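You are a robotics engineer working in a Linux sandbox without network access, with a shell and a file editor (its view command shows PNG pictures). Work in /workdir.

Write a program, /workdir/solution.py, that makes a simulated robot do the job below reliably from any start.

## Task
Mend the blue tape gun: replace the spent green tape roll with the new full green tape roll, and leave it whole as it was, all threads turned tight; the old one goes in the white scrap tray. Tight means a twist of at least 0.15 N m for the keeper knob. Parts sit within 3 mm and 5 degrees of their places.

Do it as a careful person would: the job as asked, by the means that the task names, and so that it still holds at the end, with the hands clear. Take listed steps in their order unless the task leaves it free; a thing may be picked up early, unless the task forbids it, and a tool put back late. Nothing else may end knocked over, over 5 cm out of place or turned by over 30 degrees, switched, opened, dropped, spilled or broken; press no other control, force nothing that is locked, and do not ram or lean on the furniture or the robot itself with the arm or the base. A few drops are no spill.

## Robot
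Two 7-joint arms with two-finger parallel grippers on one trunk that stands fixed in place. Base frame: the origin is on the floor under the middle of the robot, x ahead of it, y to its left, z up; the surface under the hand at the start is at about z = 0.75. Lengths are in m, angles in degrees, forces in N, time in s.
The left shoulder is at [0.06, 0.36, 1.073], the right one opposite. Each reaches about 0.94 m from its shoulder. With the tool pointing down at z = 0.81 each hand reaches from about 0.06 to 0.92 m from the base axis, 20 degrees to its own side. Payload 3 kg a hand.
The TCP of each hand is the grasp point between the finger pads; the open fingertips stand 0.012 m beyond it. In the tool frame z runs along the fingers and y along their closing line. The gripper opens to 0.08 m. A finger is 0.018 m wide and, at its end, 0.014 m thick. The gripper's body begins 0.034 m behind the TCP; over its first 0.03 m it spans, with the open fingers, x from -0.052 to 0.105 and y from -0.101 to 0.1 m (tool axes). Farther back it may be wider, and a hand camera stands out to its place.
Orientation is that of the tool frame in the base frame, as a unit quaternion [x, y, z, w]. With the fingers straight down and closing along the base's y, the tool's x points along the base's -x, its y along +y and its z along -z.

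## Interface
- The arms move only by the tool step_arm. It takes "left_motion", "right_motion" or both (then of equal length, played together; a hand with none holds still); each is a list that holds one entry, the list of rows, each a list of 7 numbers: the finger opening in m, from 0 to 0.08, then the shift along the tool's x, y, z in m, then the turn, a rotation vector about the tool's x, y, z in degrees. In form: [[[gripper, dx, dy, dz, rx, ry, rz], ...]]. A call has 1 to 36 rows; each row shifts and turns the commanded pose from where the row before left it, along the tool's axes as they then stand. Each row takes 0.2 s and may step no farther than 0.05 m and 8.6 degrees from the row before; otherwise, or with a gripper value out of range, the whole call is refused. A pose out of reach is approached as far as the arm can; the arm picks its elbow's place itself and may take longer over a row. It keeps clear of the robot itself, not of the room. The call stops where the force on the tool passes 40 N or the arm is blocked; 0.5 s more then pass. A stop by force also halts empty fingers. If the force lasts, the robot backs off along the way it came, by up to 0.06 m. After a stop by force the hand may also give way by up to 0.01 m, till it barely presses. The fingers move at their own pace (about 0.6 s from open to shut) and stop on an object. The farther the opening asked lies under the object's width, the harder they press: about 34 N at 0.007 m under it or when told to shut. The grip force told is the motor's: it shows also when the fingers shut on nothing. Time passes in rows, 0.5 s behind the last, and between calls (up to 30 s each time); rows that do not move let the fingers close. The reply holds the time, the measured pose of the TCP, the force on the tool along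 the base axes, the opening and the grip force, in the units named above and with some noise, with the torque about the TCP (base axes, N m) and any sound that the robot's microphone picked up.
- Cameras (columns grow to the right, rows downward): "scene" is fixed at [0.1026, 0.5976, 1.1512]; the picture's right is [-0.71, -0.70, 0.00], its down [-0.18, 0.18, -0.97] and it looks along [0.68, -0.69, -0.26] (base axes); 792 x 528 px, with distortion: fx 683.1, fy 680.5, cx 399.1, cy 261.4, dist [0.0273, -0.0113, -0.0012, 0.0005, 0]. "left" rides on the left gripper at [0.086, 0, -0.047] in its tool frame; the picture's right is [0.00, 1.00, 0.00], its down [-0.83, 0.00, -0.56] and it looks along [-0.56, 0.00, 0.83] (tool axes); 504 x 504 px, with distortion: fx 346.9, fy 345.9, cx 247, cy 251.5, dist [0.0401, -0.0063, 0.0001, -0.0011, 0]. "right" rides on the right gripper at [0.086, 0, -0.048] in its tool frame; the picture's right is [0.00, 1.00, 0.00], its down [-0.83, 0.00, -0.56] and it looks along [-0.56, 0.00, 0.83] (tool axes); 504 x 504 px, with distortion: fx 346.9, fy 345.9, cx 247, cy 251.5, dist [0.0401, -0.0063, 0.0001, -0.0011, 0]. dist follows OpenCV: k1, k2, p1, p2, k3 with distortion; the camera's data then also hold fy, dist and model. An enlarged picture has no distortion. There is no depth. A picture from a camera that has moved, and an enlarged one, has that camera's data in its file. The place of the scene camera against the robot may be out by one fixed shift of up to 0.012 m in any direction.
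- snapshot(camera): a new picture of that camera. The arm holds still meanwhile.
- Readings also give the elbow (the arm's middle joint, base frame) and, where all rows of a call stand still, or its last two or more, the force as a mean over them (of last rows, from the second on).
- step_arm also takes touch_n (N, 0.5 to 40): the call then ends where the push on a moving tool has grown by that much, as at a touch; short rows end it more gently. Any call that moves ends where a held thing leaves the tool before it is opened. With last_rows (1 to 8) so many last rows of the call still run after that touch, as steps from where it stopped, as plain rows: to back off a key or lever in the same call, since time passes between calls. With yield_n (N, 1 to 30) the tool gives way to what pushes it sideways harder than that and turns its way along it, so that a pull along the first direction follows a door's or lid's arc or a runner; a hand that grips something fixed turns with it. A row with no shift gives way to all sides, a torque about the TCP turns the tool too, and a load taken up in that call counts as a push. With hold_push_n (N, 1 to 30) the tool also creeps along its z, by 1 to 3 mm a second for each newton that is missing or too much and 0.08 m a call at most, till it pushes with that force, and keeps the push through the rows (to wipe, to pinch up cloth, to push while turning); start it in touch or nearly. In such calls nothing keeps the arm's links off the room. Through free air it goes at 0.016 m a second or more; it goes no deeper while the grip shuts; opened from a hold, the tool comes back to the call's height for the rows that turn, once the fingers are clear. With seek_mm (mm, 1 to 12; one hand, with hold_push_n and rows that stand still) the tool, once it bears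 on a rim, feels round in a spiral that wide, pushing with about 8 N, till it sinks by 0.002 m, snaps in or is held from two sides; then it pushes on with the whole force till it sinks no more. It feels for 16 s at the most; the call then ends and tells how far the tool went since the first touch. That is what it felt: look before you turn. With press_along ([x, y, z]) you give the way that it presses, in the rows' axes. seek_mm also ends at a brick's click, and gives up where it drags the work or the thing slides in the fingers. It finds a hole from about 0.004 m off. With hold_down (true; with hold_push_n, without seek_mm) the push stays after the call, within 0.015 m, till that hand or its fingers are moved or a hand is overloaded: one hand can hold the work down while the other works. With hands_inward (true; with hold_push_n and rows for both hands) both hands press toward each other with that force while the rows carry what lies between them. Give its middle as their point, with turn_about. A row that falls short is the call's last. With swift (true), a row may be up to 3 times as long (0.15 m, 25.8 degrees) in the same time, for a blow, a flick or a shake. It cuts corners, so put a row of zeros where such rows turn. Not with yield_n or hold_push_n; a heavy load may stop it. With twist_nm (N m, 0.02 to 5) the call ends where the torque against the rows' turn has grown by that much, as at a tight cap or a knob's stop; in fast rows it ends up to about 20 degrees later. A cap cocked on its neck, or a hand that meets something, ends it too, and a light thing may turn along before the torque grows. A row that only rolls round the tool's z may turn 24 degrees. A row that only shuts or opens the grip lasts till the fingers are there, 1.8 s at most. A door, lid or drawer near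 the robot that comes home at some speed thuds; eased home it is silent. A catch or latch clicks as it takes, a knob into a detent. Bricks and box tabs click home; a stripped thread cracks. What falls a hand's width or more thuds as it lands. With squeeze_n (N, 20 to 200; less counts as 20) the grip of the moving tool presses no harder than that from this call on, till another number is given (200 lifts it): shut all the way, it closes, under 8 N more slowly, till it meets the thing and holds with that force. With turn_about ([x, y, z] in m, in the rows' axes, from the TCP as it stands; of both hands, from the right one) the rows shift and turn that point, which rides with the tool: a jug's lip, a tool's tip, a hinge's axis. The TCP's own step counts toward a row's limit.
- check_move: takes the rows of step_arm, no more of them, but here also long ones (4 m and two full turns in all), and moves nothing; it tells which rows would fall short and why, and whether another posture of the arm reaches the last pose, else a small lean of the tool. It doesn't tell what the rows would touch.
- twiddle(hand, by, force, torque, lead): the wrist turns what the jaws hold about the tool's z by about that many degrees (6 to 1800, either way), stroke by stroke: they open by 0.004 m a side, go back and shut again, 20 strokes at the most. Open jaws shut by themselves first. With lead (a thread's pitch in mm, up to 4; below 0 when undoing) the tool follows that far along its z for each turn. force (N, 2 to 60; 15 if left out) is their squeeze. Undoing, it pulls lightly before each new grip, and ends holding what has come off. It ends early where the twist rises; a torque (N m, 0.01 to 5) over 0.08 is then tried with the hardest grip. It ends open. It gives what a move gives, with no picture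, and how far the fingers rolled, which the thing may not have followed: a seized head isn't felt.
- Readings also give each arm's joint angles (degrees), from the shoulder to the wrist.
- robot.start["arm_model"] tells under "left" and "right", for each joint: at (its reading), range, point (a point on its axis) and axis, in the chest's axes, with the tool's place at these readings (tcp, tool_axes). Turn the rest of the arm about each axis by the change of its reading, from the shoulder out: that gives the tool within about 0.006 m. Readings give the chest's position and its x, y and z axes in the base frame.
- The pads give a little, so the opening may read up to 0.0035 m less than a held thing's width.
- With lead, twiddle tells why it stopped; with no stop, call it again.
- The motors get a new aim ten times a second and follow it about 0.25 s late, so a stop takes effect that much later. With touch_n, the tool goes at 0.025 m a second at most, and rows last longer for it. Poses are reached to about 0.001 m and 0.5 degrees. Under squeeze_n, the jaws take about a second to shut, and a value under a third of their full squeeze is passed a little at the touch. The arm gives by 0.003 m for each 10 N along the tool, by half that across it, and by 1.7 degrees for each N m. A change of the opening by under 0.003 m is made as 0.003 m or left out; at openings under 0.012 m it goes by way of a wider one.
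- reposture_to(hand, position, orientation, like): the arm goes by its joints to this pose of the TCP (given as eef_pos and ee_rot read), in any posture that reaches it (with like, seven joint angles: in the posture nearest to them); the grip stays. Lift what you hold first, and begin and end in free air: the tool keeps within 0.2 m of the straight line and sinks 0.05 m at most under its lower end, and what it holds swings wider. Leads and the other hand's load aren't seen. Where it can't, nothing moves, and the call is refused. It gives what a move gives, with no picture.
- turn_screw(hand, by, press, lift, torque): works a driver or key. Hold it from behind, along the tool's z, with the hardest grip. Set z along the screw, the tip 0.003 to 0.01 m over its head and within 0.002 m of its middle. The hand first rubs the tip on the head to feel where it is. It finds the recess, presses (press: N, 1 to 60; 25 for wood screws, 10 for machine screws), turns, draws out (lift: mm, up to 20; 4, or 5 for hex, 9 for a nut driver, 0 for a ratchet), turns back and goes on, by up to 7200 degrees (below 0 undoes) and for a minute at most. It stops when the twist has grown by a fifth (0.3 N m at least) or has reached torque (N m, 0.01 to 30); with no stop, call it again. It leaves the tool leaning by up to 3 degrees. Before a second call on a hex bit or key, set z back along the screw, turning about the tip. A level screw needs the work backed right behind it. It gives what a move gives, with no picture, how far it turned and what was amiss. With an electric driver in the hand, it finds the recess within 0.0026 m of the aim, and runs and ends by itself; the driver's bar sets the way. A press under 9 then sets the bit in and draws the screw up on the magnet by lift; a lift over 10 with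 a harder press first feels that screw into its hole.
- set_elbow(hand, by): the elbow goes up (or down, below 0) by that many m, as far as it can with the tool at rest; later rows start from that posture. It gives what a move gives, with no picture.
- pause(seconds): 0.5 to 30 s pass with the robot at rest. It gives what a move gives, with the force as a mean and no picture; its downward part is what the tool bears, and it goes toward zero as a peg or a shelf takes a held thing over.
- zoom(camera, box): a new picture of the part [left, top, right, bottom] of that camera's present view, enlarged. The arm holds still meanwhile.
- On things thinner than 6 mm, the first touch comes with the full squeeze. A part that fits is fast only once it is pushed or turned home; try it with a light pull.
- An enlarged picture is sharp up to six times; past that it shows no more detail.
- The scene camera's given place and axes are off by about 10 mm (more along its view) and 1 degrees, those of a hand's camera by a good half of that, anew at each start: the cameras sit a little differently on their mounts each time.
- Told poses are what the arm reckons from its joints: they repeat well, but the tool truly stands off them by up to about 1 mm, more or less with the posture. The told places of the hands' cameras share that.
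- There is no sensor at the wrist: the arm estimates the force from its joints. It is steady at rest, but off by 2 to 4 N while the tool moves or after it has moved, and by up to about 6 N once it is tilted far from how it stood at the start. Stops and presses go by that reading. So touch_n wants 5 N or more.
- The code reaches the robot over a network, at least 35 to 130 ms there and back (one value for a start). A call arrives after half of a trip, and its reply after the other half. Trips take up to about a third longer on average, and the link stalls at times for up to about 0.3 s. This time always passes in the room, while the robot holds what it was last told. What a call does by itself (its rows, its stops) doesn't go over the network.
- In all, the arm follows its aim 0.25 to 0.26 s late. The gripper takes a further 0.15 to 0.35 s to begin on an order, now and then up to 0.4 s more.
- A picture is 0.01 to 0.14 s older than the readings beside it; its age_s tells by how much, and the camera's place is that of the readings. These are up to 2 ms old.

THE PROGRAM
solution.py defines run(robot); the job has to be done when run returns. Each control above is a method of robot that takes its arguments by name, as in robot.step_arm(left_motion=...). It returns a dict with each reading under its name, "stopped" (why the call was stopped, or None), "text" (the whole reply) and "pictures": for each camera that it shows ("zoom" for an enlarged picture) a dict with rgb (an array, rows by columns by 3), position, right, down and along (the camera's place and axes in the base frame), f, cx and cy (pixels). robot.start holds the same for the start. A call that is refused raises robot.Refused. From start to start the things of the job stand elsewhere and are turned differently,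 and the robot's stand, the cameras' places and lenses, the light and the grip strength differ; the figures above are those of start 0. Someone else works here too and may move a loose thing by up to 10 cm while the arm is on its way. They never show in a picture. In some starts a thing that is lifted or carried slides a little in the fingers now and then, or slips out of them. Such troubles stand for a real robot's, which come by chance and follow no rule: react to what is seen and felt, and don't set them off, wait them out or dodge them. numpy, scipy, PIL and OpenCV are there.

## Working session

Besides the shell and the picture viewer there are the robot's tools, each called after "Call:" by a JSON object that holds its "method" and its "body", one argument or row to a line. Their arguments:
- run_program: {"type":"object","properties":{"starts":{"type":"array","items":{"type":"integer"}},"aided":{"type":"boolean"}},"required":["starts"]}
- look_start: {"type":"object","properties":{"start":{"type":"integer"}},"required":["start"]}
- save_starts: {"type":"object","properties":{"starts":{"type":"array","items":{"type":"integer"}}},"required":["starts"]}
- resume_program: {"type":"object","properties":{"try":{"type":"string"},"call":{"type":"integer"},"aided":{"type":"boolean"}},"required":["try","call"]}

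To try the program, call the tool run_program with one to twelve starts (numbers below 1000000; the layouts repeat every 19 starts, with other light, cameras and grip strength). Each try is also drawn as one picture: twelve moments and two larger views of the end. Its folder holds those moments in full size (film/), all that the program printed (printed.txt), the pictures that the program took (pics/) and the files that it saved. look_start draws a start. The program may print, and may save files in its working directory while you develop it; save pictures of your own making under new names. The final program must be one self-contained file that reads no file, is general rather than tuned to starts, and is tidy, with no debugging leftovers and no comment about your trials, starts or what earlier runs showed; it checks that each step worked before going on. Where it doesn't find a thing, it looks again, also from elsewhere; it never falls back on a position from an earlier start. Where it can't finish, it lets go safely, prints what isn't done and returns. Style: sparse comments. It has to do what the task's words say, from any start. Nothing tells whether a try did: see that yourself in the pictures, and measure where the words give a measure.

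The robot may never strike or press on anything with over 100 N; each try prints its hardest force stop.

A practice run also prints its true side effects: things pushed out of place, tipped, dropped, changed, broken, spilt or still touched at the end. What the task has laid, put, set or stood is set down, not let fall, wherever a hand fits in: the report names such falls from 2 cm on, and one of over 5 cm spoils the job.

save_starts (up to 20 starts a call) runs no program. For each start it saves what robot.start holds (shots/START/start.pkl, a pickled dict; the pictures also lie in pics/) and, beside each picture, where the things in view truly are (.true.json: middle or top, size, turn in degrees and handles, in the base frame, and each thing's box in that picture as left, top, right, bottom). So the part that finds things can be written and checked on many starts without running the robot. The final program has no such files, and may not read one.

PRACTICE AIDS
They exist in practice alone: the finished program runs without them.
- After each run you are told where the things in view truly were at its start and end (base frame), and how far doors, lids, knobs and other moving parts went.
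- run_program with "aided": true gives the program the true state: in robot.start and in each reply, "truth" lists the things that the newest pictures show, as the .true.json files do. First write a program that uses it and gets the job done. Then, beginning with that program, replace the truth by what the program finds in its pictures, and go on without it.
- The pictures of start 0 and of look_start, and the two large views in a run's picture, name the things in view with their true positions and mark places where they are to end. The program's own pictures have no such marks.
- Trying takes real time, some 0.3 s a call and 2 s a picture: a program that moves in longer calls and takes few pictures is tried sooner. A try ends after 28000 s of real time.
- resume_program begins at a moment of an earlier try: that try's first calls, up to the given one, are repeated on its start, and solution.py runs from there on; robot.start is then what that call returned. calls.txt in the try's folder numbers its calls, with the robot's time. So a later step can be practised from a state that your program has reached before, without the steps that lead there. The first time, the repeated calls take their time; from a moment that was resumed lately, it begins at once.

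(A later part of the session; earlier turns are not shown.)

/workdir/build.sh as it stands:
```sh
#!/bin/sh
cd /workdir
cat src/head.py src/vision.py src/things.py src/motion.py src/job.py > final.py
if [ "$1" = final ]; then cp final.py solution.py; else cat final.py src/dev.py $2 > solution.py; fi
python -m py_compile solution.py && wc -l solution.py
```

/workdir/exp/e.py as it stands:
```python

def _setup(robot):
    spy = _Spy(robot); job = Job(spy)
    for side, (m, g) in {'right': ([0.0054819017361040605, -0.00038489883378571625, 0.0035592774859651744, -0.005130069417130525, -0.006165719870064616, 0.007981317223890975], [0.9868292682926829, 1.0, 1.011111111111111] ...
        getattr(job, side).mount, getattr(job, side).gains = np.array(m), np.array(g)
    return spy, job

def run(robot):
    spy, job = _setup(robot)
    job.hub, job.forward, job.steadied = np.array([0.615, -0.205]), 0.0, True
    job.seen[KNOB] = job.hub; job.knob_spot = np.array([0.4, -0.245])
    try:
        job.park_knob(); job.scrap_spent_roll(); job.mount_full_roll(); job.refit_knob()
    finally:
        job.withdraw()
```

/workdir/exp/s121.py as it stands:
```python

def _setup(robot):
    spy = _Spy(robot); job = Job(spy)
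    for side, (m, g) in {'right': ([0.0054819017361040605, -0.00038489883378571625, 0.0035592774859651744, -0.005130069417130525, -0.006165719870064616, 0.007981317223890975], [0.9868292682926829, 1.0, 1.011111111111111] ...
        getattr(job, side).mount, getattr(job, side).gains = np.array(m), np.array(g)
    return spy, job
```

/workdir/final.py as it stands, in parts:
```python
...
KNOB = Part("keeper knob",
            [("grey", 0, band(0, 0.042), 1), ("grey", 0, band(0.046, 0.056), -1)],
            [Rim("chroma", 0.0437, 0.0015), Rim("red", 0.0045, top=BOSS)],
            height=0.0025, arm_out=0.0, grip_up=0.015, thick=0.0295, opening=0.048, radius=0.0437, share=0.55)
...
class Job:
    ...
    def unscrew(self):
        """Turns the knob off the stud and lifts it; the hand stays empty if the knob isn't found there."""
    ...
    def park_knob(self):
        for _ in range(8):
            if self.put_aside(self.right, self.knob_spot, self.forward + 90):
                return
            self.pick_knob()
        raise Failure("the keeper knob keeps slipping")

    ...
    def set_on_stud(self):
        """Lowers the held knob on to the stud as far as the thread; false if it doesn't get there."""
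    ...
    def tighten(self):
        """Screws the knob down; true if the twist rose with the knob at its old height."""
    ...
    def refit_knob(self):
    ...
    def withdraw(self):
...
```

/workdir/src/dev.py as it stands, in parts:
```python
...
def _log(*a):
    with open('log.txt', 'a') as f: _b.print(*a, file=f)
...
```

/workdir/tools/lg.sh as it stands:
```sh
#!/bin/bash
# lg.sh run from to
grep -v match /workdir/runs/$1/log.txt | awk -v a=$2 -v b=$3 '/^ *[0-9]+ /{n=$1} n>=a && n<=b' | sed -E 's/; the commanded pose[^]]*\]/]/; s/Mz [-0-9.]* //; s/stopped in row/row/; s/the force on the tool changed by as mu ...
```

```bash
cd /workdir && cat runs/044_start121/printed.txt; tools/lg.sh 044_start121 1 400 170 | grep -v circle | grep -E "recover_knob|set_on_stud|fallen|left the tool|sits_square|tighten|stopped|row " | cut -c1-210 | sed -E 's/ J[-0-9,]+//'
```

```text
 3 l step t=242.8 [ 0.6599 -0.0221 0.789 ] F [-1. -0.7 -1.5] gap 0.08 0.0 [pick_knob/recover_knob/release_gun]
 4 l step t=244.6 [ 0.6599 -0.0217 0.8848] F [-1.3 1.9 -2.3] gap 0.08 0.2 [pick_knob/recover_knob/release_gun]
 5 l step t=248.2 [0.4796 0.3803 1.0496] F [-2.3 -1.9 1.1] gap 0.08 0.0 [pick_knob/recover_knob/release_gun]
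 6 r step t=249.0 [ 0.6153 -0.2049 0.884 ] F [ 0.4 -1.5 -0.4] gap 0.0484 0.0 [pick_knob/recover_knob]
 7 r step t=254.6 [ 0.6196 -0.1452 0.9487] F [-0.1 -1.3 0.5] gap 0.08 0.0 [pick_knob/recover_knob]
 8 look right [pick_knob/recover_knob] B[.653 -.137 .792]0@-90 F[.762 .246 .774]0 K[.642 -.273 .789]50@-4 S[.615 -.205 .788]0 W[.566 -.391 .767]0
 9 r step t=257.4 [ 0.5686 -0.1667 0.9483] F [ 1.3 -0.3 0.5] gap 0.08 0.1 [pick_knob/recover_knob]
 10 look right [pick_knob/recover_knob] B[.653 -.137 .792]0@-90 F[.762 .246 .774]0 K[.642 -.273 .789]50@-4 S[.615 -.205 .788]0 W[.566 -.391 .767]0
 11 r step t=260.1 [ 0.5569 -0.2211 0.9488] F [-1.1 -1.3 0.1] gap 0.08 0.1 [pick_knob/recover_knob]
 12 look right [pick_knob/recover_knob] B[.653 -.137 .792]0@-90 F[.762 .246 .774]0 K[.642 -.273 .789]50@-4 S[.615 -.205 .788]0 W[.566 -.391 .767]0
 13 r step t=262.9 [ 0.5951 -0.2612 0.9484] F [-0.5 -1.7 0.7] gap 0.08 0.0 [pick_knob/recover_knob]
 14 look right [pick_knob/recover_knob] B[.653 -.137 .792]0@-90 F[.762 .246 .774]0 K[.642 -.273 .789]50@-4 S[.615 -.205 .788]0 W[.566 -.391 .767]0
 15 r step t=265.6 [ 0.6497 -0.2534 0.9494] F [-0.1 -1.8 0.9] gap 0.08 0.1 [pick_knob/recover_knob]
 16 look right [pick_knob/recover_knob] B[.653 -.137 .792]0@-90 F[.762 .246 .774]0 K[.642 -.273 .789]50@-4 S[.615 -.205 .788]0 W[.566 -.391 .767]0
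 17 r step t=268.3 [ 0.6749 -0.2047 0.9493] F [ 0.1 -2.3 0.8] gap 0.08 0.0 [pick_knob/recover_knob]
 18 look right [pick_knob/recover_knob] B[.653 -.137 .792]0@-90 F[.762 .246 .774]0 K[.642 -.273 .789]50@-4 S[.615 -.205 .788]0 W[.566 -.391 .767]0
 fallen True False [ 0.64 -0.2683 0.7834] slant 50 way -65
 19 r step t=276.7 [ 0.6565 -0.3033 0.8852] F [-1. -0.3 0.6] gap 0.0581 0.0 [pick_knob/recover_knob/pick_askew]
 20 r step t=277.5 [ 0.6562 -0.3046 0.8841] F [-1.6 0.2 0.7] gap 0.0581 0.0 [pick_knob/recover_knob/pick_askew]
 21 r step t=278.5 [ 0.657 -0.3045 0.8336] F [-1.5 0.2 0.5] gap 0.0581 0.1 [pick_knob/recover_knob/pick_askew]
 22 r step t=281.1 [ 0.644 -0.2783 0.7924] F [-1.3 -1.1 1.2] gap 0.0581 0.0 {'touch_n': 6} [pick_knob/recover_knob/pick_askew]
 23 r step t=282.9 [ 0.6442 -0.2783 0.7925] F [-1.3 -0.3 0. ] gap 0.0289 21.2 [pick_knob/recover_knob/pick_askew]
 24 r step t=285.5 [ 0.6561 -0.3043 0.8334] F [-1.4 -0.4 -0.1] gap 0.0289 21.0 {'touch_n': 12} [pick_knob/recover_knob/pick_askew]
 25 r step t=286.6 [ 0.656 -0.3044 0.8842] F [-1.5 1.1 -0.7] gap 0.0289 20.9 [pick_knob/recover_knob/pick_askew]
 26 r step t=292.5 [ 0.3993 -0.2436 0.8847] F [-0.4 -1.4 1.2] gap 0.0285 20.6 [pick_knob/recover_knob/put_aside/carry]
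 27 r step t=294.5 [ 0.3999 -0.2441 0.7989] F [-0.1 -1.4 0.9] gap 0.0285 21.7 [pick_knob/recover_knob/put_aside/set_down]
 28 r step t=296.5 [ 0.4003 -0.2444 0.7747] F [ 0.7 -1.7 0.4] gap 0.0285 21.4 {'touch_n': 5} ["row 5 (right hand): touch] [pick_knob/recover_knob/p
 29 r step t=297.5 [ 0.4 -0.2444 0.7746] F [-0.6 -1. 0.4] gap 0.0285 21.1 {'touch_n': 8} ["row 2 (right hand): touch] [pick_knob/recover_knob/put_a
 30 r step t=298.5 [ 0.4 -0.2445 0.7747] F [ 0.9 -0.7 -0.4] gap 0.0285 20.7 {'touch_n': 8} ["row 2 (right hand): touch] [pick_knob/recover_knob/put
 31 r step t=300.1 [ 0.4001 -0.2445 0.7746] F [ 0.5 -1.1 -0.5] gap 0.0456 0.1 [pick_knob/recover_knob/put_aside/set_down/let_go]
 32 r step t=301.9 [ 0.3996 -0.2444 0.8849] F [ 1. -1.9 1.1] gap 0.0456 0.1 [pick_knob/recover_knob/put_aside/set_down/let_go]
 40 r step t=311.0 [ 0.3992 -0.2458 0.8278] F [ 1. -0.7 0.9] gap 0.0 0.1 ['row 5 (right hand): the held thing left the tool] [pick_knob/pick]
 43 r step t=319.2 [ 0.4008 -0.1854 0.9498] F [-0.6 -0.9 0.2] gap 0.08 0.1 [pick_knob/recover_knob]
 44 look right [pick_knob/recover_knob] B[.653 -.137 .792]0@-90 F[.762 .246 .774]0 K[.399 -.245 .76]0@135 S[.614 -.203 .788]0 W[.565 -.394 .767]0
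 45 r step t=321.9 [ 0.3506 -0.2099 0.9493] F [ 0. -2.4 0.8] gap 0.08 0.2 [pick_knob/recover_knob]
 46 look right [pick_knob/recover_knob] B[.653 -.137 .792]0@-90 F[.762 .246 .774]0 K[.399 -.245 .76]0@135 S[.614 -.203 .788]0 W[.565 -.394 .767]0
 47 r step t=324.7 [ 0.3424 -0.2644 0.9497] F [-0.5 -0.9 -0.3] gap 0.08 0.0 [pick_knob/recover_knob]
 48 look right [pick_knob/recover_knob] B[.653 -.137 .792]0@-90 F[.762 .246 .774]0 K[.399 -.245 .76]0@135 S[.614 -.203 .788]0 W[.565 -.394 .767]0
 49 r step t=327.4 [ 0.3827 -0.3028 0.9495] F [-0.1 -2.4 -0.3] gap 0.08 0.1 [pick_knob/recover_knob]
 50 look right [pick_knob/recover_knob] B[.653 -.137 .792]0@-90 F[.762 .246 .774]0 K[.399 -.245 .76]0@135 S[.614 -.203 .788]0 W[.565 -.394 .767]0
 51 r step t=330.2 [ 0.4371 -0.2923 0.9491] F [-1.5 -2.1 1.7] gap 0.08 0.1 [pick_knob/recover_knob]
 52 look right [pick_knob/recover_knob] B[.653 -.137 .792]0@-90 F[.762 .246 .774]0 K[.399 -.245 .76]0@135 S[.614 -.203 .788]0 W[.565 -.394 .767]0
 53 r step t=332.9 [ 0.4594 -0.2417 0.9498] F [ 1. -2.5 -0.3] gap 0.08 0.0 [pick_knob/recover_knob]
 54 look right [pick_knob/recover_knob] B[.653 -.137 .792]0@-90 F[.762 .246 .774]0 K[.399 -.245 .76]0@135 S[.614 -.203 .788]0 W[.565 -.394 .767]0
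 fallen True False [ 0.3992 -0.2446 0.752 ] slant 0 way 0
 66 r step t=351.7 [ 0.4006 -0.2446 0.7664] F [-0.8 -1. -0.9] gap 0.0289 20.9 {'touch_n': 5} ["row 6 (right hand): touch] [put_aside/set_down]
 87 look right [sits_square] B[.653 -.138 .792]0@-91 F[.762 .246 .774]0 K[.401 -.244 .76]0@135 S[.562 -.366 .866]0 W[.565 -.394 .767]0
 sits_square False [ 0.0018 -0.0399 -0.0074]
 90 r step t=384.5 [ 0.5305 -0.3944 0.7953] F [ 0. -2.3 0.9] gap 0.0043 20.4 {'touch_n': 5} ["row 6 (right hand): touch] [set_down]
122 l step t=447.0 [ 0.3613 -0.0893 0.7892] F [-1.2 1.3 1.2] gap 0.0125 21.4 {'touch_n': 5} ["row 6 (left hand): touch] [stand_up/put_aside/set_d
139 look right [slide_on_hub/sits_square] B[.653 -.138 .792]0@-91 F[.612 -.205 .867]0 K[.401 -.244 .76]0@135 S[.57 -.394 .778]0 W[.565 -.394 .767]0
 sits_square True [ 0.001 -0.0436 -0.0076]
171 r step t=522.0 [ 0.5114 -0.2209 0.8842] F [ 0.7 -0.9 0.3] gap 0.0285 20.7 [set_on_stud/carry]
172 look right [set_on_stud/sits_square] B[.653 -.138 .792]0@-92 F[.613 -.203 .787]0 K[.511 -.22 .872]1@133 S[.57 -.394 .778]0 W[.565 -.394 .767]0
 sits_square False [-0.0017 -0.0002 0.0197]
175 r step t=528.5 [ 0.3987 -0.2478 0.7726] F [-0.4 -2. 1.7] gap 0.0285 20.9 {'touch_n': 5} ["row 6 (right hand): touch] [park_knob/put_aside/set_do
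191 r step t=550.3 [ 0.5125 -0.2196 0.8855] F [ 0.7 -1.6 0. ] gap 0.0289 21.0 [set_on_stud/carry]
192 look right [set_on_stud/sits_square] B[.653 -.138 .792]0@-92 F[.613 -.203 .787]0 K[.513 -.219 .878]0@133 S[.57 -.394 .778]0 W[.565 -.394 .767]0
 sits_square True [ 0.0004 -0.0003 0.0151]
193 r step t=552.7 [ 0.6126 -0.2021 0.8856] F [ 1.6 -1.6 1.5] gap 0.0285 21.2 [set_on_stud/carry]
194 r step t=553.7 [ 0.606 -0.2025 0.8579] F [ 0.7 -1.9 -0.8] gap 0.0285 20.9 [set_on_stud]
195 r step t=555.1 [ 0.6062 -0.202 0.8483] F [ 0.4 -1.1 1.4] gap 0.0285 21.1 {'touch_n': 6} ["row 3 (right hand): touch] [set_on_stud]
196 r step t=555.9 [ 0.6061 -0.2021 0.8518] F [ 0.3 -1.3 0.2] gap 0.0285 21.0 [set_on_stud]
197 r step t=556.7 [ 0.6134 -0.2035 0.8511] F [ 0.4 -0.9 -1.1] gap 0.0285 20.9 [set_on_stud]
198 r step t=557.9 [ 0.613 -0.2036 0.8477] F [ 0.4 -3.5 1.5] gap 0.0285 20.7 {'touch_n': 6} ["row 2 (right hand): touch] [set_on_stud]
200 r step t=577.1 [ 0.6157 -0.2096 0.8421] F [ 1.3 -0.3 1.2] gap 0.0456 0.0 [tighten/let_go]
201 r step t=578.1 [ 0.6143 -0.2114 0.8825] F [ 0.1 -2.1 1.5] gap 0.0456 0.1 [tighten/let_go]
202 r step t=579.5 [ 0.6119 -0.2054 0.8726] F [ 0.2 -1.3 0.6] gap 0.0488 0.0 [tighten/grip_knob/sight/sight_hub]
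203 look right [tighten/grip_knob/sight/sight_hub] B[.655 -.143 .792]0@-91 F[.616 -.209 .787]0 K[.616 -.209 .83]0@133 S[.57 -.394 .778]0 W[.565 -.394 .767]0
204 r step t=580.6 [ 0.6152 -0.212 0.873 ] F [ 0.8 -1.7 -0.1] gap 0.0488 0.0 [tighten/grip_knob/sight/sight_hub]
205 look right [tighten/grip_knob/sight/sight_hub] B[.655 -.143 .792]0@-91 F[.616 -.209 .787]0 K[.616 -.209 .83]0@133 S[.57 -.394 .778]0 W[.565 -.394 .767]0
206 r step t=581.7 [ 0.6152 -0.2119 0.8598] F [-0.4 -2.4 0.2] gap 0.0488 0.1 [tighten/grip_knob]
207 r step t=583.3 [ 0.6144 -0.2122 0.8345] F [ 0. -0.8 0.7] gap 0.0488 0.0 {'touch_n': 6} [tighten/grip_knob]
209 r step t=660.0 [ 0.6157 -0.21 0.8742] F [-0.3 -1.3 0.3] gap 0.0476 0.0 [tighten/grip_knob/sight/sight_hub]
210 look right [tighten/grip_knob/sight/sight_hub] B[.654 -.14 .792]0@-92 F[.615 -.206 .787]0 K[.614 -.206 .826]0@-64 S[.57 -.394 .778]0 W[.565 -.394 .767]0
211 r step t=661.1 [ 0.6139 -0.2062 0.858 ] F [ 0.9 -2.2 0.7] gap 0.0476 0.1 [tighten/grip_knob]
212 r step t=662.7 [ 0.6135 -0.2066 0.832 ] F [ 0.5 -0.6 -0.2] gap 0.0476 0.2 {'touch_n': 6} [tighten/grip_knob]
214 r step t=733.7 [ 0.6139 -0.2072 0.8742] F [ 0.5 -2.6 -0.3] gap 0.0484 0.0 [tighten/grip_knob/sight/sight_hub]
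215 look right [tighten/grip_knob/sight/sight_hub] B[.654 -.14 .792]0@-92 F[.614 -.206 .787]0 K[.613 -.206 .823]0@-47 S[.57 -.394 .778]0 W[.565 -.394 .767]0
216 r step t=734.8 [ 0.6134 -0.2063 0.8543] F [ 1. -1.8 0.4] gap 0.0484 0.0 [tighten/grip_knob]
217 r step t=736.4 [ 0.6137 -0.2067 0.8294] F [-0.3 -2.7 -0.7] gap 0.0484 0.1 {'touch_n': 6} [tighten/grip_knob]
219 r step t=749.1 [ 0.6134 -0.2061 0.8745] F [ 0.1 -2.4 1.8] gap 0.0476 0.2 [tighten/grip_knob/sight/sight_hub]
220 look right [tighten/grip_knob/sight/sight_hub] B[.654 -.141 .792]0@-92 F[.615 -.207 .787]0 K[.614 -.207 .822]0@-177 S[.57 -.394 .778]0 W[.565 -.394 .767]0
221 r step t=750.2 [ 0.613 -0.2057 0.8551] F [-0.9 -2.4 1.3] gap 0.0476 0.1 [tighten/grip_knob]
222 r step t=751.8 [ 0.6132 -0.2062 0.8305] F [-0.7 -1.5 0.5] gap 0.0476 0.0 {'touch_n': 6} [tighten/grip_knob]
223 r step t=753.8 [ 0.6136 -0.2067 0.83 ] F [ 0.6 -0.8 0.6] gap 0.0476 0.2 [tighten/snug]
224 r step t=755.4 [ 0.6134 -0.2067 0.8299] F [-1.8 -2.2 2.2] gap 0.0293 21.4 {'squeeze_n': 28} [tighten/snug]
225 r step t=759.9 [ 0.6134 -0.2065 0.8297] F [-1.2 -4.2 0.7] gap 0.0293 20.4 {'twist_nm': 0.27} [tighten/snug]
226 r step t=761.3 [ 0.6134 -0.2065 0.8297] F [-0.3 -3.2 0.9] gap 0.0421 0.1 [tighten/snug]
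227 r step t=764.1 [ 0.6131 -0.2064 0.8302] F [ 1.6 -1.1 0.7] gap 0.0421 0.1 [tighten/snug]
228 r step t=765.7 [ 0.6131 -0.2064 0.8303] F [ 0.1 -2. 1.3] gap 0.0289 20.5 {'squeeze_n': 28} [tighten/snug]
229 r step t=767.0 [ 0.6131 -0.2065 0.8303] F [ 0.9 -2.3 -2. ] gap 0.0289 21.3 {'twist_nm': 0.27} ['row 4 (right hand): the torque grew by the am
230 r step t=768.6 [ 0.6126 -0.2061 0.8304] F [-0.5 -1.3 -1.1] gap 0.0417 0.1 [tighten/snug]
231 r step t=769.4 [ 0.6126 -0.2059 0.8305] F [ 1.1 -2.1 1.5] gap 0.0417 0.1 [tighten/snug]
232 r step t=771.0 [ 0.6125 -0.2061 0.8305] F [ 0.7 -2.9 1.7] gap 0.0293 21.0 {'squeeze_n': 28} [tighten/snug]
233 r step t=772.5 [ 0.6121 -0.2061 0.8306] F [ 1.4 -1.2 0.8] gap 0.0289 21.2 {'twist_nm': 0.27} ['row 4 (right hand): the torque grew by the amo
234 r step t=773.2 [ 0.6115 -0.206 0.8303] F [-2.1 -2. 0.7] gap 0.0289 20.8 [tighten/snug]
235 r step t=774.7 [ 0.6128 -0.2058 0.8305] F [ 0.2 -0.8 -0.6] gap 0.048 0.0 {'squeeze_n': 200} [tighten/snug]
236 r step t=775.7 [ 0.6139 -0.2072 0.8744] F [ 0.1 -1.1 -0.6] gap 0.048 0.0 [tighten/sight/sight_hub]
237 look right [tighten/sight/sight_hub] B[.653 -.14 .792]0@-93 F[.612 -.205 .787]0 K[.612 -.205 .822]0@123 S[.57 -.394 .778]0 W[.565 -.394 .767]0
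```

```bash
cd /workdir && grep -E "^199 " runs/044_start121/log.txt | cut -c1-700; grep -B1 -A3 -E "^(15[0-9]|16[0-9]|17[6-9]|18[0-9]) look" runs/044_start121/log.txt | grep -E "look|circle green" | cut -c1-220 | tail -12
```

```text
199 r step t=575.1 [ 0.6157 -0.2096  0.8422] F [3.  2.7 7.1] Mz 0.07 gap 0.0285 20.8 J-12,28,27,121,-21,36,-59 {'hold_push_n': 8, 'seek_mm': 5} ['the right tool went since the first touch: [0.0026, -0.0061, -0.0053]'] [refit_knob/set_on_stud]
151 look right [refit_knob/steady_gun/locate_gun/search] B[.652 -.138 .792]0@-91 F[.613 -.204 .787]0 K[.401 -.244 .76]0@135 S[.57 -.394 .778]0 W[.565 -.394 .767]0
160 look right [refit_knob/sight/sight_hub] B[.653 -.138 .792]0@-92 F[.613 -.203 .787]0 K[.401 -.244 .76]0@135 S[.57 -.394 .778]0 W[.565 -.394 .767]0
         circle greener [ 0.613  -0.2037  0.812 ] share 0.96 slant 0.0
164 look right [refit_knob/pick] B[.653 -.138 .792]0@-92 F[.613 -.203 .787]0 K[.401 -.244 .76]0@135 S[.57 -.394 .778]0 W[.565 -.394 .767]0
166 look right [refit_knob/pick] B[.653 -.138 .792]0@-92 F[.613 -.203 .787]0 K[.401 -.244 .76]0@135 S[.57 -.394 .778]0 W[.565 -.394 .767]0
180 look right [refit_knob/sight/sight_hub] B[.653 -.138 .792]0@-92 F[.613 -.203 .787]0 K[.399 -.246 .76]0@133 S[.57 -.394 .778]0 W[.565 -.394 .767]0
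         circle greener [ 0.6132 -0.2035  0.8119] share 0.97 slant 0.0
184 look right [refit_knob/pick] B[.653 -.138 .792]0@-92 F[.613 -.203 .787]0 K[.399 -.246 .76]0@133 S[.57 -.394 .778]0 W[.565 -.394 .767]0
186 look right [refit_knob/pick] B[.653 -.138 .792]0@-92 F[.613 -.203 .787]0 K[.399 -.246 .76]0@133 S[.57 -.394 .778]0 W[.565 -.394 .767]0
```

```bash
cd /workdir && for r in runs/029_* runs/034_* runs/03[0-3]_*; do echo -n "$(basename $r):$(grep -c seek $r/calls.txt) "; done; echo; grep -h seek runs/0[23]*/log.txt | sed -E 's/ J[-0-9,]+//' | cut -c1-260 | tail -20
```

```text
029_start101:0 029_start102:0 029_start103:0 029_start104:0 029_start105:0 029_start106:0 029_start107:0 029_start108:0 029_start109:0 029_start110:0 029_start111:0 029_start112:0 034_start120:0 034_start121:0 034_start122:0 034_start123:0 034_start124:0 034_start125:0 034_start126:0 034_start127:0 034_start128:0 034_start129:0 034_start130:0 034_start131:0 030_start109:0 031_start109:0 032_start104:0 032_start105:0 032_start106:0 032_start109:0 032_start111:0 033_start105:0 033_start113:0 033_start114:0 033_start115:0 033_start116:0 033_start117:0 033_start118:0 033_start119:0 
162 r step t=434.4 [ 0.6937 -0.0841  0.8357] F [ 0.  -1.3  1.6] Mz 0.11 gap 0.0293 25.3 {'hold_push_n': 8, 'seek_mm': 5} ['the right tool went since the first touch: [0.0004, 0.0013, -0.0053]', 'stopped in row 5 (right hand): it sank and bears again, or is hel
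162 r step t=441.4 [ 0.7591 -0.1524  0.8358] F [-0.5 -1.2  1.6] Mz -0.11 gap 0.0285 35.2 {'hold_push_n': 8, 'seek_mm': 5} ['the right tool went since the first touch: [-0.0042, 0.0022, -0.0055]', 'stopped in row 5 (right hand): it sank and bears again, or is h
162 r step t=437.6 [ 0.7589 -0.1857  0.8368] F [ 1.1  7.2 10.2] Mz 0.08 gap 0.029 37.7 {'hold_push_n': 8, 'seek_mm': 5} ['the right tool went since the first touch: [0.0053, -0.0022, -0.0002]'] [refit_knob/set_on_stud]
194 r step t=813.8 [ 0.618  -0.1245  0.8364] F [0.2 0.3 0.7] Mz 0.01 gap 0.0284 40.3 {'hold_push_n': 8, 'seek_mm': 5} ['the right tool went since the first touch: [-0.0005, -0.0005, -0.0053]', 'stopped in row 5 (right hand): it sank and bears again, or is held
187 r step t=470.3 [ 0.7593 -0.1881  0.8366] F [3.6 2.7 6.8] Mz -0.03 gap 0.0287 24.4 {'hold_push_n': 8, 'seek_mm': 5} ['the right tool went since the first touch: [0.0005, -0.0062, -0.0002]'] [refit_knob/set_on_stud]
205 r step t=498.3 [ 0.7054 -0.1707  0.8375] F [5.4 2.7 7.4] Mz -0.07 gap 0.0285 32.0 {'hold_push_n': 8, 'seek_mm': 5} ['the right tool went since the first touch: [0.0018, -0.006, -0.0001]'] [refit_knob/set_on_stud]
184 r step t=498.6 [ 0.6129 -0.2139  0.8349] F [ 2.8 -2.6  8.6] Mz -0.01 gap 0.0292 39.4 {'hold_push_n': 8, 'seek_mm': 5} ['the right tool went since the first touch: [-0.0019, -0.0054, -0.0001]'] [refit_knob/set_on_stud]
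172 r step t=447.3 [ 0.7628 -0.1548  0.8338] F [-2.3  5.6  6.9] Mz 0.04 gap 0.0288 29.0 {'hold_push_n': 8, 'seek_mm': 5} ['the right tool went since the first touch: [0.0028, -0.0038, -0.0003]'] [refit_knob/set_on_stud]
168 r step t=430.9 [ 0.6571 -0.0155  0.8371] F [ 0.  -0.6  1.3] Mz 0.09 gap 0.0286 35.3 {'hold_push_n': 8, 'seek_mm': 5} ['the right tool went since the first touch: [0.0004, -0.0031, -0.0054]', 'stopped in row 5 (right hand): it sank and bears again, or is he
162 r step t=428.3 [ 0.6152 -0.0309  0.8369] F [ 1.7  1.3 -1.2] Mz 0.23 gap 0.0286 21.6 {'hold_push_n': 8, 'seek_mm': 5} ['the right tool went since the first touch: [-0.0049, 0.0011, -0.0053]', 'stopped in row 5 (right hand): it sank and bears again, or is he
```

```bash
cd /workdir && sed -n 1,4p runs/034_start122/calls.txt | cut -c1-200; for r in runs/03[0-3]_* runs/02[5-8]_*; do [ -f $r/log.txt ] && echo -n "$(basename $r):$(grep -c 'set_on_stud\]' $r/log.txt)/$(grep -c seek $r/log.txt) "; done; echo;  grep -l seek runs/0[23]*/log.txt | xargs -n1 dirname | xargs -n1 basename | tr '\n' ' '; diff <(sed -n '/def set_on_stud/,/def snug/p' tools/final_v2.py) /dev/null | cut -c3-
```

```text
1 2.4 s step_arm
2 3.4 s step_arm
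3 3.5 s snapshot
4 6.2 s step_arm
030_start109:3/1 031_start109:0/0 032_start104:3/1 032_start105:0/0 032_start106:3/1 032_start109:3/1 032_start111:2/0 033_start105:2/0 033_start113:2/0 033_start114:2/0 033_start115:3/1 033_start116:2/0 033_start117:2/0 033_start118:3/1 033_start119:3/1 025_start45:0/0 026_start45:0/0 027_start45:0/0 028_start19:3/1 028_start20:3/1 028_start28:2/0 028_start41:2/0 028_start47:3/1 028_start49:2/0 
028_start19 028_start20 028_start47 030_start109 032_start104 032_start106 032_start109 033_start115 033_start118 033_start119 17d0
    def set_on_stud(self):
        """Lowers the held knob on to the stud as far as the thread; false if it doesn't get there."""
        arm = self.right
        if not (self.carry(arm, self.on_gun(-0.1, -0.02), self.forward + 90) and self.sits_square(arm)
                and self.carry(arm, self.hub)):
            return False
        started = DISC_Z + THREAD + arm.offset[2]
        arm.move(at(arm.aim, started + 0.016), speed=0.12)
        arm.lower(started - 0.005)
        if started + 0.0025 < arm.pos[2] < started + 0.012:
            arm.play([[arm.grip, 0, 0, 0, 0, 0, 0]] * 5, hold_push_n=8, seek_mm=5)
        if abs(arm.pos[2] - started) < 0.0025 and arm.holds(KNOB):
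            return True
        arm.rise()
        return False

    def snug(self):
```

```bash
cd /workdir && sed -n 165,192p runs/034_start121/calls.txt | cut -c1-200; ls runs/034_start121 runs/034_start121/pics | head -30; ls runs | tail -15; ls exp
```

```text
165 430.3 s snapshot
166 434.7 s step_arm
167 434.8 s snapshot
168 437.2 s step_arm
169 438.0 s step_arm
170 438.1 s snapshot
171 439.2 s step_arm
172 439.4 s snapshot
173 440.2 s step_arm
174 442.5 s step_arm
175 444.1 s step_arm
176 446.5 s step_arm
177 448.5 s step_arm
178 448.6 s snapshot
179 450.8 s step_arm
180 451.8 s step_arm
181 453.2 s step_arm
182 470.2 s step_arm
183 472.0 s step_arm
184 474.6 s step_arm
185 476.7 s step_arm
186 477.7 s step_arm
187 478.9 s step_arm
188 479.9 s step_arm
189 481.8 s step_arm
190 482.8 s step_arm
191 485.2 s step_arm
192 487.1 s step_arm
runs/034_start121:
calls.txt
film
film.png
pics
printed.txt
solution.py

runs/034_start121/pics:
000_left.json
000_left.png
000_right.json
000_right.png
000_scene.json
000_scene.png
003_right.json
003_right.png
006_right.json
006_right.png
008_right.json
008_right.png
010_right.json
010_right.png
014_right.json
014_right.png
016_right.json
016_right.png
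019_right.json
019_right.png
021_right.json
034_start127
034_start128
034_start129
034_start130
034_start131
035_start121
036_start121
037_start121
038_start121
039_start121
040_start121
041_start121
042_start121
043_start116
044_start121
a.py
b.py
b0.py
c.py
c0.py
d.py
d0.py
dropk.py
e.py
k.py
k0.py
peek.py
s116.py
s117.py
s121.py
t.py
```

```bash
cd /workdir && cat exp/s121.py > exp/e.py; cat >> exp/e.py <<'EOF'
def run(robot):
    spy, job = _setup(robot); R = job.right
    R.load, R.offset, R.grip = KNOB, np.array([0, 0, 0.015]), 0.0
    job.hub, job.forward, job.steadied = R.aim[:2].copy(), R.yaw - 90, True
    job.knob_spot = np.array([0.4, -0.245]); job.seen[KNOB] = job.knob_spot
    job.carry = lambda *a: True; job.sits_square = lambda *a: True
    try:
        ok = job.set_on_stud(); del job.carry, job.sits_square
        _log('on stud', ok, R.offset)
        if ok and job.tighten(): return
        if ok: job.unscrew()
        job.park_knob(); job.refit_knob()
    finally:
        job.withdraw()
EOF
./build.sh dev exp/e.py
```

```text
1308 solution.py
```

Call:
{"method": "resume_program", "body": {
  "try": "034_start121",
  "call": 180,
  "aided": true
}}

```text
start 121: the program ran to its end; ended at 653 s after 43 calls; force stops 0; side effects: none; picture: runs/045_start121/film.png
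truly, at the start (base frame, m): blue tape gun middle [0.655, -0.132, 0.792], turned -89.0 degrees; full green tape roll middle [0.762, 0.246, 0.774], turned 145.0 degrees; keeper knob middle [0.618, -0.2, 0.822], turned -89.0 degrees; spent green tape roll middle [0.618, -0.2, 0.787], turned -89.0 degrees; white scrap tray top [0.566, -0.391, 0.754], turned -75.0 degrees; white scrap tray middle [0.566, -0.391, 0.767], turned -75.0 degrees; ball of used tape middle [0.582, 0.175, 0.762], turned -40.0 degrees; ball of used tape middle [0.528, 0.085, 0.762], turned 10.0 degrees; ball of used tape middle [0.502, 0.235, 0.762], turned -90.0 degrees; empty tape core middle [0.538, 0.34, 0.774], turned -50.0 degrees; marker pen middle [0.515, -0.03, 0.759], turned -86.0 degrees; tape middle [0.843, -0.326, 0.774], turned to 0.0 degrees (shut 0.0, open 75.0); tape middle [0.845, -0.338, 0.774], turned to 0.0 degrees (shut 0.0, open 75.0); tape middle [0.844, -0.313, 0.774], turned to 0.0 degrees (shut 0.0, open 75.0); tape middle [0.857, -0.292, 0.774], turned to 0.0 degrees (shut 0.0, open 75.0); tape middle [0.867, -0.284, 0.774], turned to 0.0 degrees (shut 0.0, open 75.0)
truly, at the end (base frame, m): blue tape gun middle [0.686, -0.202, 0.792], turned -147.0 degrees; full green tape roll middle [0.609, -0.207, 0.787], turned 51.0 degrees; keeper knob middle [0.609, -0.207, 0.822], turned 127.0 degrees; spent green tape roll middle [0.558, -0.398, 0.778], turned -82.0 degrees; empty tape core middle [0.538, 0.34, 0.774], turned -50.0 degrees; ball of used tape middle [0.502, 0.235, 0.762], turned -90.0 degrees; white scrap tray middle [0.551, -0.398, 0.767], turned -67.0 degrees; half used brown tape roll middle [0.547, 0.595, 0.774], turned -90.0 degrees; ball of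 used tape middle [0.582, 0.175, 0.762], turned -40.0 degrees; ball of used tape middle [0.528, 0.085, 0.762], turned 10.0 degrees
truly, parts that move: tape turns from 0 (shut) to 75 (open) degrees: 0 at the start, 0 to 0 on the way, 0 at the end; tape turns from 0 (shut) to 75 (open) degrees: 0 at the start, 0 to 0 on the way, 0 at the end; tape turns from 0 (shut) to 75 (open) degrees: 0 at the start, 0 to 0 on the way, 0 at the end; tape turns from 0 (shut) to 75 (open) degrees: 0 at the start, 0 to 0 on the way, 0 at the end; tape turns from 0 (shut) to 75 (open) degrees: 0 at the start, 0 to 0 on the way, 0 at the end; tape gun brake nut turns from 0 (shut) to 180 (open) degrees: 0 at the start, 0 to 0 on the way, 0 at the end; tape gun hub turns from 0 (shut) to 360 (open) degrees: -0 at the start, -0 to -0 on the way, -0 at the end; tape gun guide turns from 0 (shut) to 45 (open) degrees: -0 at the start, -0 to -0 on the way, -0 at the end
```

```bash
cd /workdir; tools/lg.sh 045_start121 1 400 190 | grep -v circle | sed -E 's/ J[-0-9,]+//; s/ S\[.*//; s/F\[[^]]*\]0 //' | cut -c1-170; grep -m1 -o '"left_eef_pos[^]]*]' -r runs/045_start121/*.json | head -2
```

```text
 1 r step t=452.6 [ 0.6093 -0.2035 0.8566] F [ 0.1 -2.4 0.3] gap 0.0289 20.7 [set_on_stud]
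 2 r step t=454.3 [ 0.6095 -0.2032 0.8408] F [-0.1 -0.9 0.6] gap 0.0289 21.1 {'touch_n': 6} ["row 3 (right hand): touch] [set_on_stud]
 3 r step t=455.1 [ 0.6092 -0.2031 0.8438] F [ 0.8 -0.9 0.8] gap 0.0289 21.1 [set_on_stud]
 4 r step t=455.9 [ 0.6143 -0.2032 0.8436] F [ 0.2 -1.1 0.8] gap 0.0289 20.5 [set_on_stud]
 5 r step t=457.2 [ 0.6143 -0.2038 0.8355] F [ 1.1 -2. 1.6] gap 0.0289 20.9 {'touch_n': 6} ["row 2 (right hand): touch] [set_on_stud]
on stud True [0. 0. 0.0139]
 6 r twid t=520.3 [ 0.612 -0.2043 0.8323] F [0.8 0.2 0.6] gap 0.0449 0.0 {'by': 1800, 'force': 20, 'lead': 1.25, 'torque': 0.27} ['fingers rolled: 1110.0', 'strokes:
 7 r step t=526.7 [ 0.6151 -0.2035 0.8756] F [ 1.4 -1. 0. ] gap 0.0476 0.2 [grip_knob/sight/sight_hub]
 8 look right [grip_knob/sight/sight_hub] B[.652 -.138 .792]0@-92 K[.612 -.205 .826]0@165
 9 r step t=528.0 [ 0.6122 -0.2062 0.8584] F [-0.5 -2.7 -0.1] gap 0.0476 0.1 [grip_knob]
 10 r step t=529.6 [ 0.6122 -0.2059 0.8341] F [-0.3 -1.3 1.6] gap 0.0476 0.0 {'touch_n': 6} [grip_knob]
 11 r twid t=590.1 [ 0.6092 -0.2073 0.831 ] F [ 0.5 -1.3 -1. ] gap 0.0449 0.1 {'by': 935, 'force': 20, 'lead': 1.25, 'torque': 0.27} ['fingers rolled: 935.0', 'strokes:
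 12 r step t=592.4 [ 0.6127 -0.2051 0.8748] F [ 0. -1.6 -1. ] gap 0.0476 0.1 [grip_knob/sight/sight_hub]
 13 look right [grip_knob/sight/sight_hub] B[.65 -.143 .792]0@-93 K[.609 -.208 .822]0@-50
 14 r step t=593.4 [ 0.6089 -0.2091 0.855 ] F [-0.6 -2.7 -0.3] gap 0.0476 0.1 [grip_knob]
 15 r step t=595.1 [ 0.6096 -0.2091 0.8298] F [-0.2 -0.9 -0.5] gap 0.0476 0.0 {'touch_n': 6} [grip_knob]
 16 r step t=597.1 [ 0.6093 -0.2091 0.8299] F [ 0.8 -1.7 0.6] gap 0.0476 0.3 [snug]
 17 r step t=598.7 [ 0.6095 -0.2093 0.8301] F [-0.6 -1.9 0.9] gap 0.0293 20.9 {'squeeze_n': 28} [snug]
 18 r step t=603.1 [ 0.6086 -0.2094 0.8299] F [ 1.3 -1.9 -0.5] gap 0.0293 21.1 {'twist_nm': 0.27} [snug]
 19 r step t=604.7 [ 0.6091 -0.209 0.83 ] F [ 0.6 -2.3 -0.9] gap 0.0421 0.0 [snug]
 20 r step t=607.5 [ 0.6089 -0.2093 0.83 ] F [-0.2 -2. -0.2] gap 0.0421 0.0 [snug]
 21 r step t=609.1 [ 0.6088 -0.2093 0.8302] F [ 0.7 -1.2 -0.1] gap 0.0293 21.1 {'squeeze_n': 28} [snug]
 22 r step t=613.9 [ 0.6085 -0.2093 0.83 ] F [-0.3 -1. 0.9] gap 0.0293 21.0 {'twist_nm': 0.27} [snug]
 23 r step t=615.5 [ 0.6088 -0.2093 0.8301] F [-0.2 -3.2 -0.6] gap 0.0421 0.0 [snug]
 24 r step t=618.4 [ 0.6091 -0.2091 0.8298] F [ 1.1 -2.6 -0.1] gap 0.0421 0.0 [snug]
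 25 r step t=620.0 [ 0.609 -0.2092 0.8298] F [ 1.9 -2.8 -0.3] gap 0.0293 21.1 {'squeeze_n': 28} [snug]
 26 r step t=625.1 [ 0.6091 -0.2091 0.8294] F [ 0.5 -1.8 1.2] gap 0.0289 21.3 {'twist_nm': 0.27} [snug]
 27 r step t=627.5 [ 0.609 -0.2091 0.8297] F [ 0.1 -1.2 0. ] gap 0.0417 0.0 [snug]
 28 r step t=630.3 [ 0.609 -0.2087 0.8297] F [-0.1 -1.7 -1. ] gap 0.0417 0.1 [snug]
 29 r step t=631.9 [ 0.6091 -0.2086 0.8298] F [-0.2 -1.5 -1. ] gap 0.0289 20.8 {'squeeze_n': 28} [snug]
 30 r step t=634.0 [ 0.6095 -0.2095 0.8297] F [-0.9 -3. 0.8] gap 0.0293 20.8 {'twist_nm': 0.27} ['row 6 (right hand): the torque grew by the amount asked] [snug]
 31 r step t=635.7 [ 0.6089 -0.2089 0.8293] F [ 1.3 -0.7 -0.3] gap 0.0421 0.2 [snug]
 32 r step t=637.5 [ 0.6092 -0.209 0.8293] F [ 0.3 -1. -0.1] gap 0.0421 0.0 [snug]
 33 r step t=639.7 [ 0.609 -0.2089 0.8296] F [ 0.8 -0.4 0. ] gap 0.0293 21.2 {'squeeze_n': 28} [snug]
 34 r step t=640.8 [ 0.6091 -0.209 0.8295] F [ 0.9 -3. 0.3] gap 0.0293 20.4 {'twist_nm': 0.27} ['row 2 (right hand): the torque grew by the amount asked] [snug]
 35 r step t=641.6 [ 0.609 -0.2082 0.8297] F [ 0. -1.7 0.4] gap 0.0289 19.6 [snug]
 36 r step t=643.2 [ 0.6091 -0.2084 0.8298] F [ 0.4 -2.1 -0.5] gap 0.0476 0.1 {'squeeze_n': 200} [snug]
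 37 r step t=645.0 [ 0.6087 -0.2083 0.8753] F [-0.2 -1.8 0. ] gap 0.0476 0.1 [sight/sight_hub]
 38 look right [sight/sight_hub] B[.686 -.202 .792]0@-147 K[.609 -.207 .822]0@127
 39 r step t=646.4 [ 0.6087 -0.2079 0.8858] F [ 1.1 -0.6 1.1] gap 0.0476 0.2 [withdraw]
 40 r step t=649.8 [ 0.4211 -0.461 1.0507] F [ 0.3 -0.4 -1.1] gap 0.0476 0.0 [withdraw]
 41 l step t=651.0 [0.4827 0.3799 1.0512] F [-1.3 0.3 1.7] gap 0.0796 0.0 [release_gun]
 42 l step t=651.8 [0.4799 0.3796 1.0497] F [-1.2 0.5 1.5] gap 0.0796 0.0 [release_gun]
 43 l step t=652.6 [0.4801 0.3796 1.0499] F [-1.1 0.7 1.6] gap 0.0796 0.0 [withdraw]
```

View /workdir/runs/045_start121/film.png

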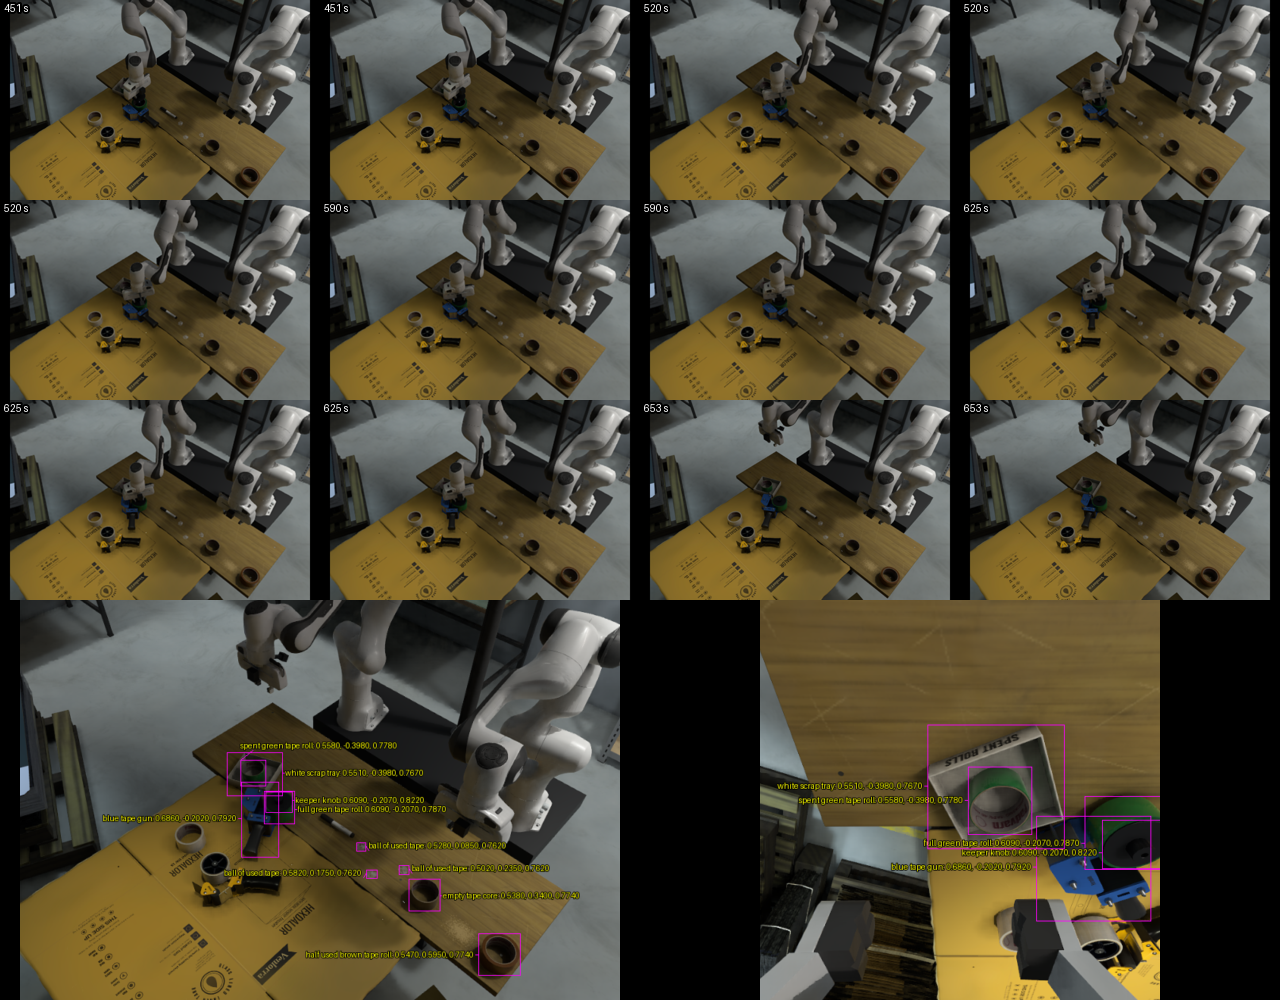

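```bash
cd /workdir && ./build.sh dev
```

```text
1287 solution.py
```

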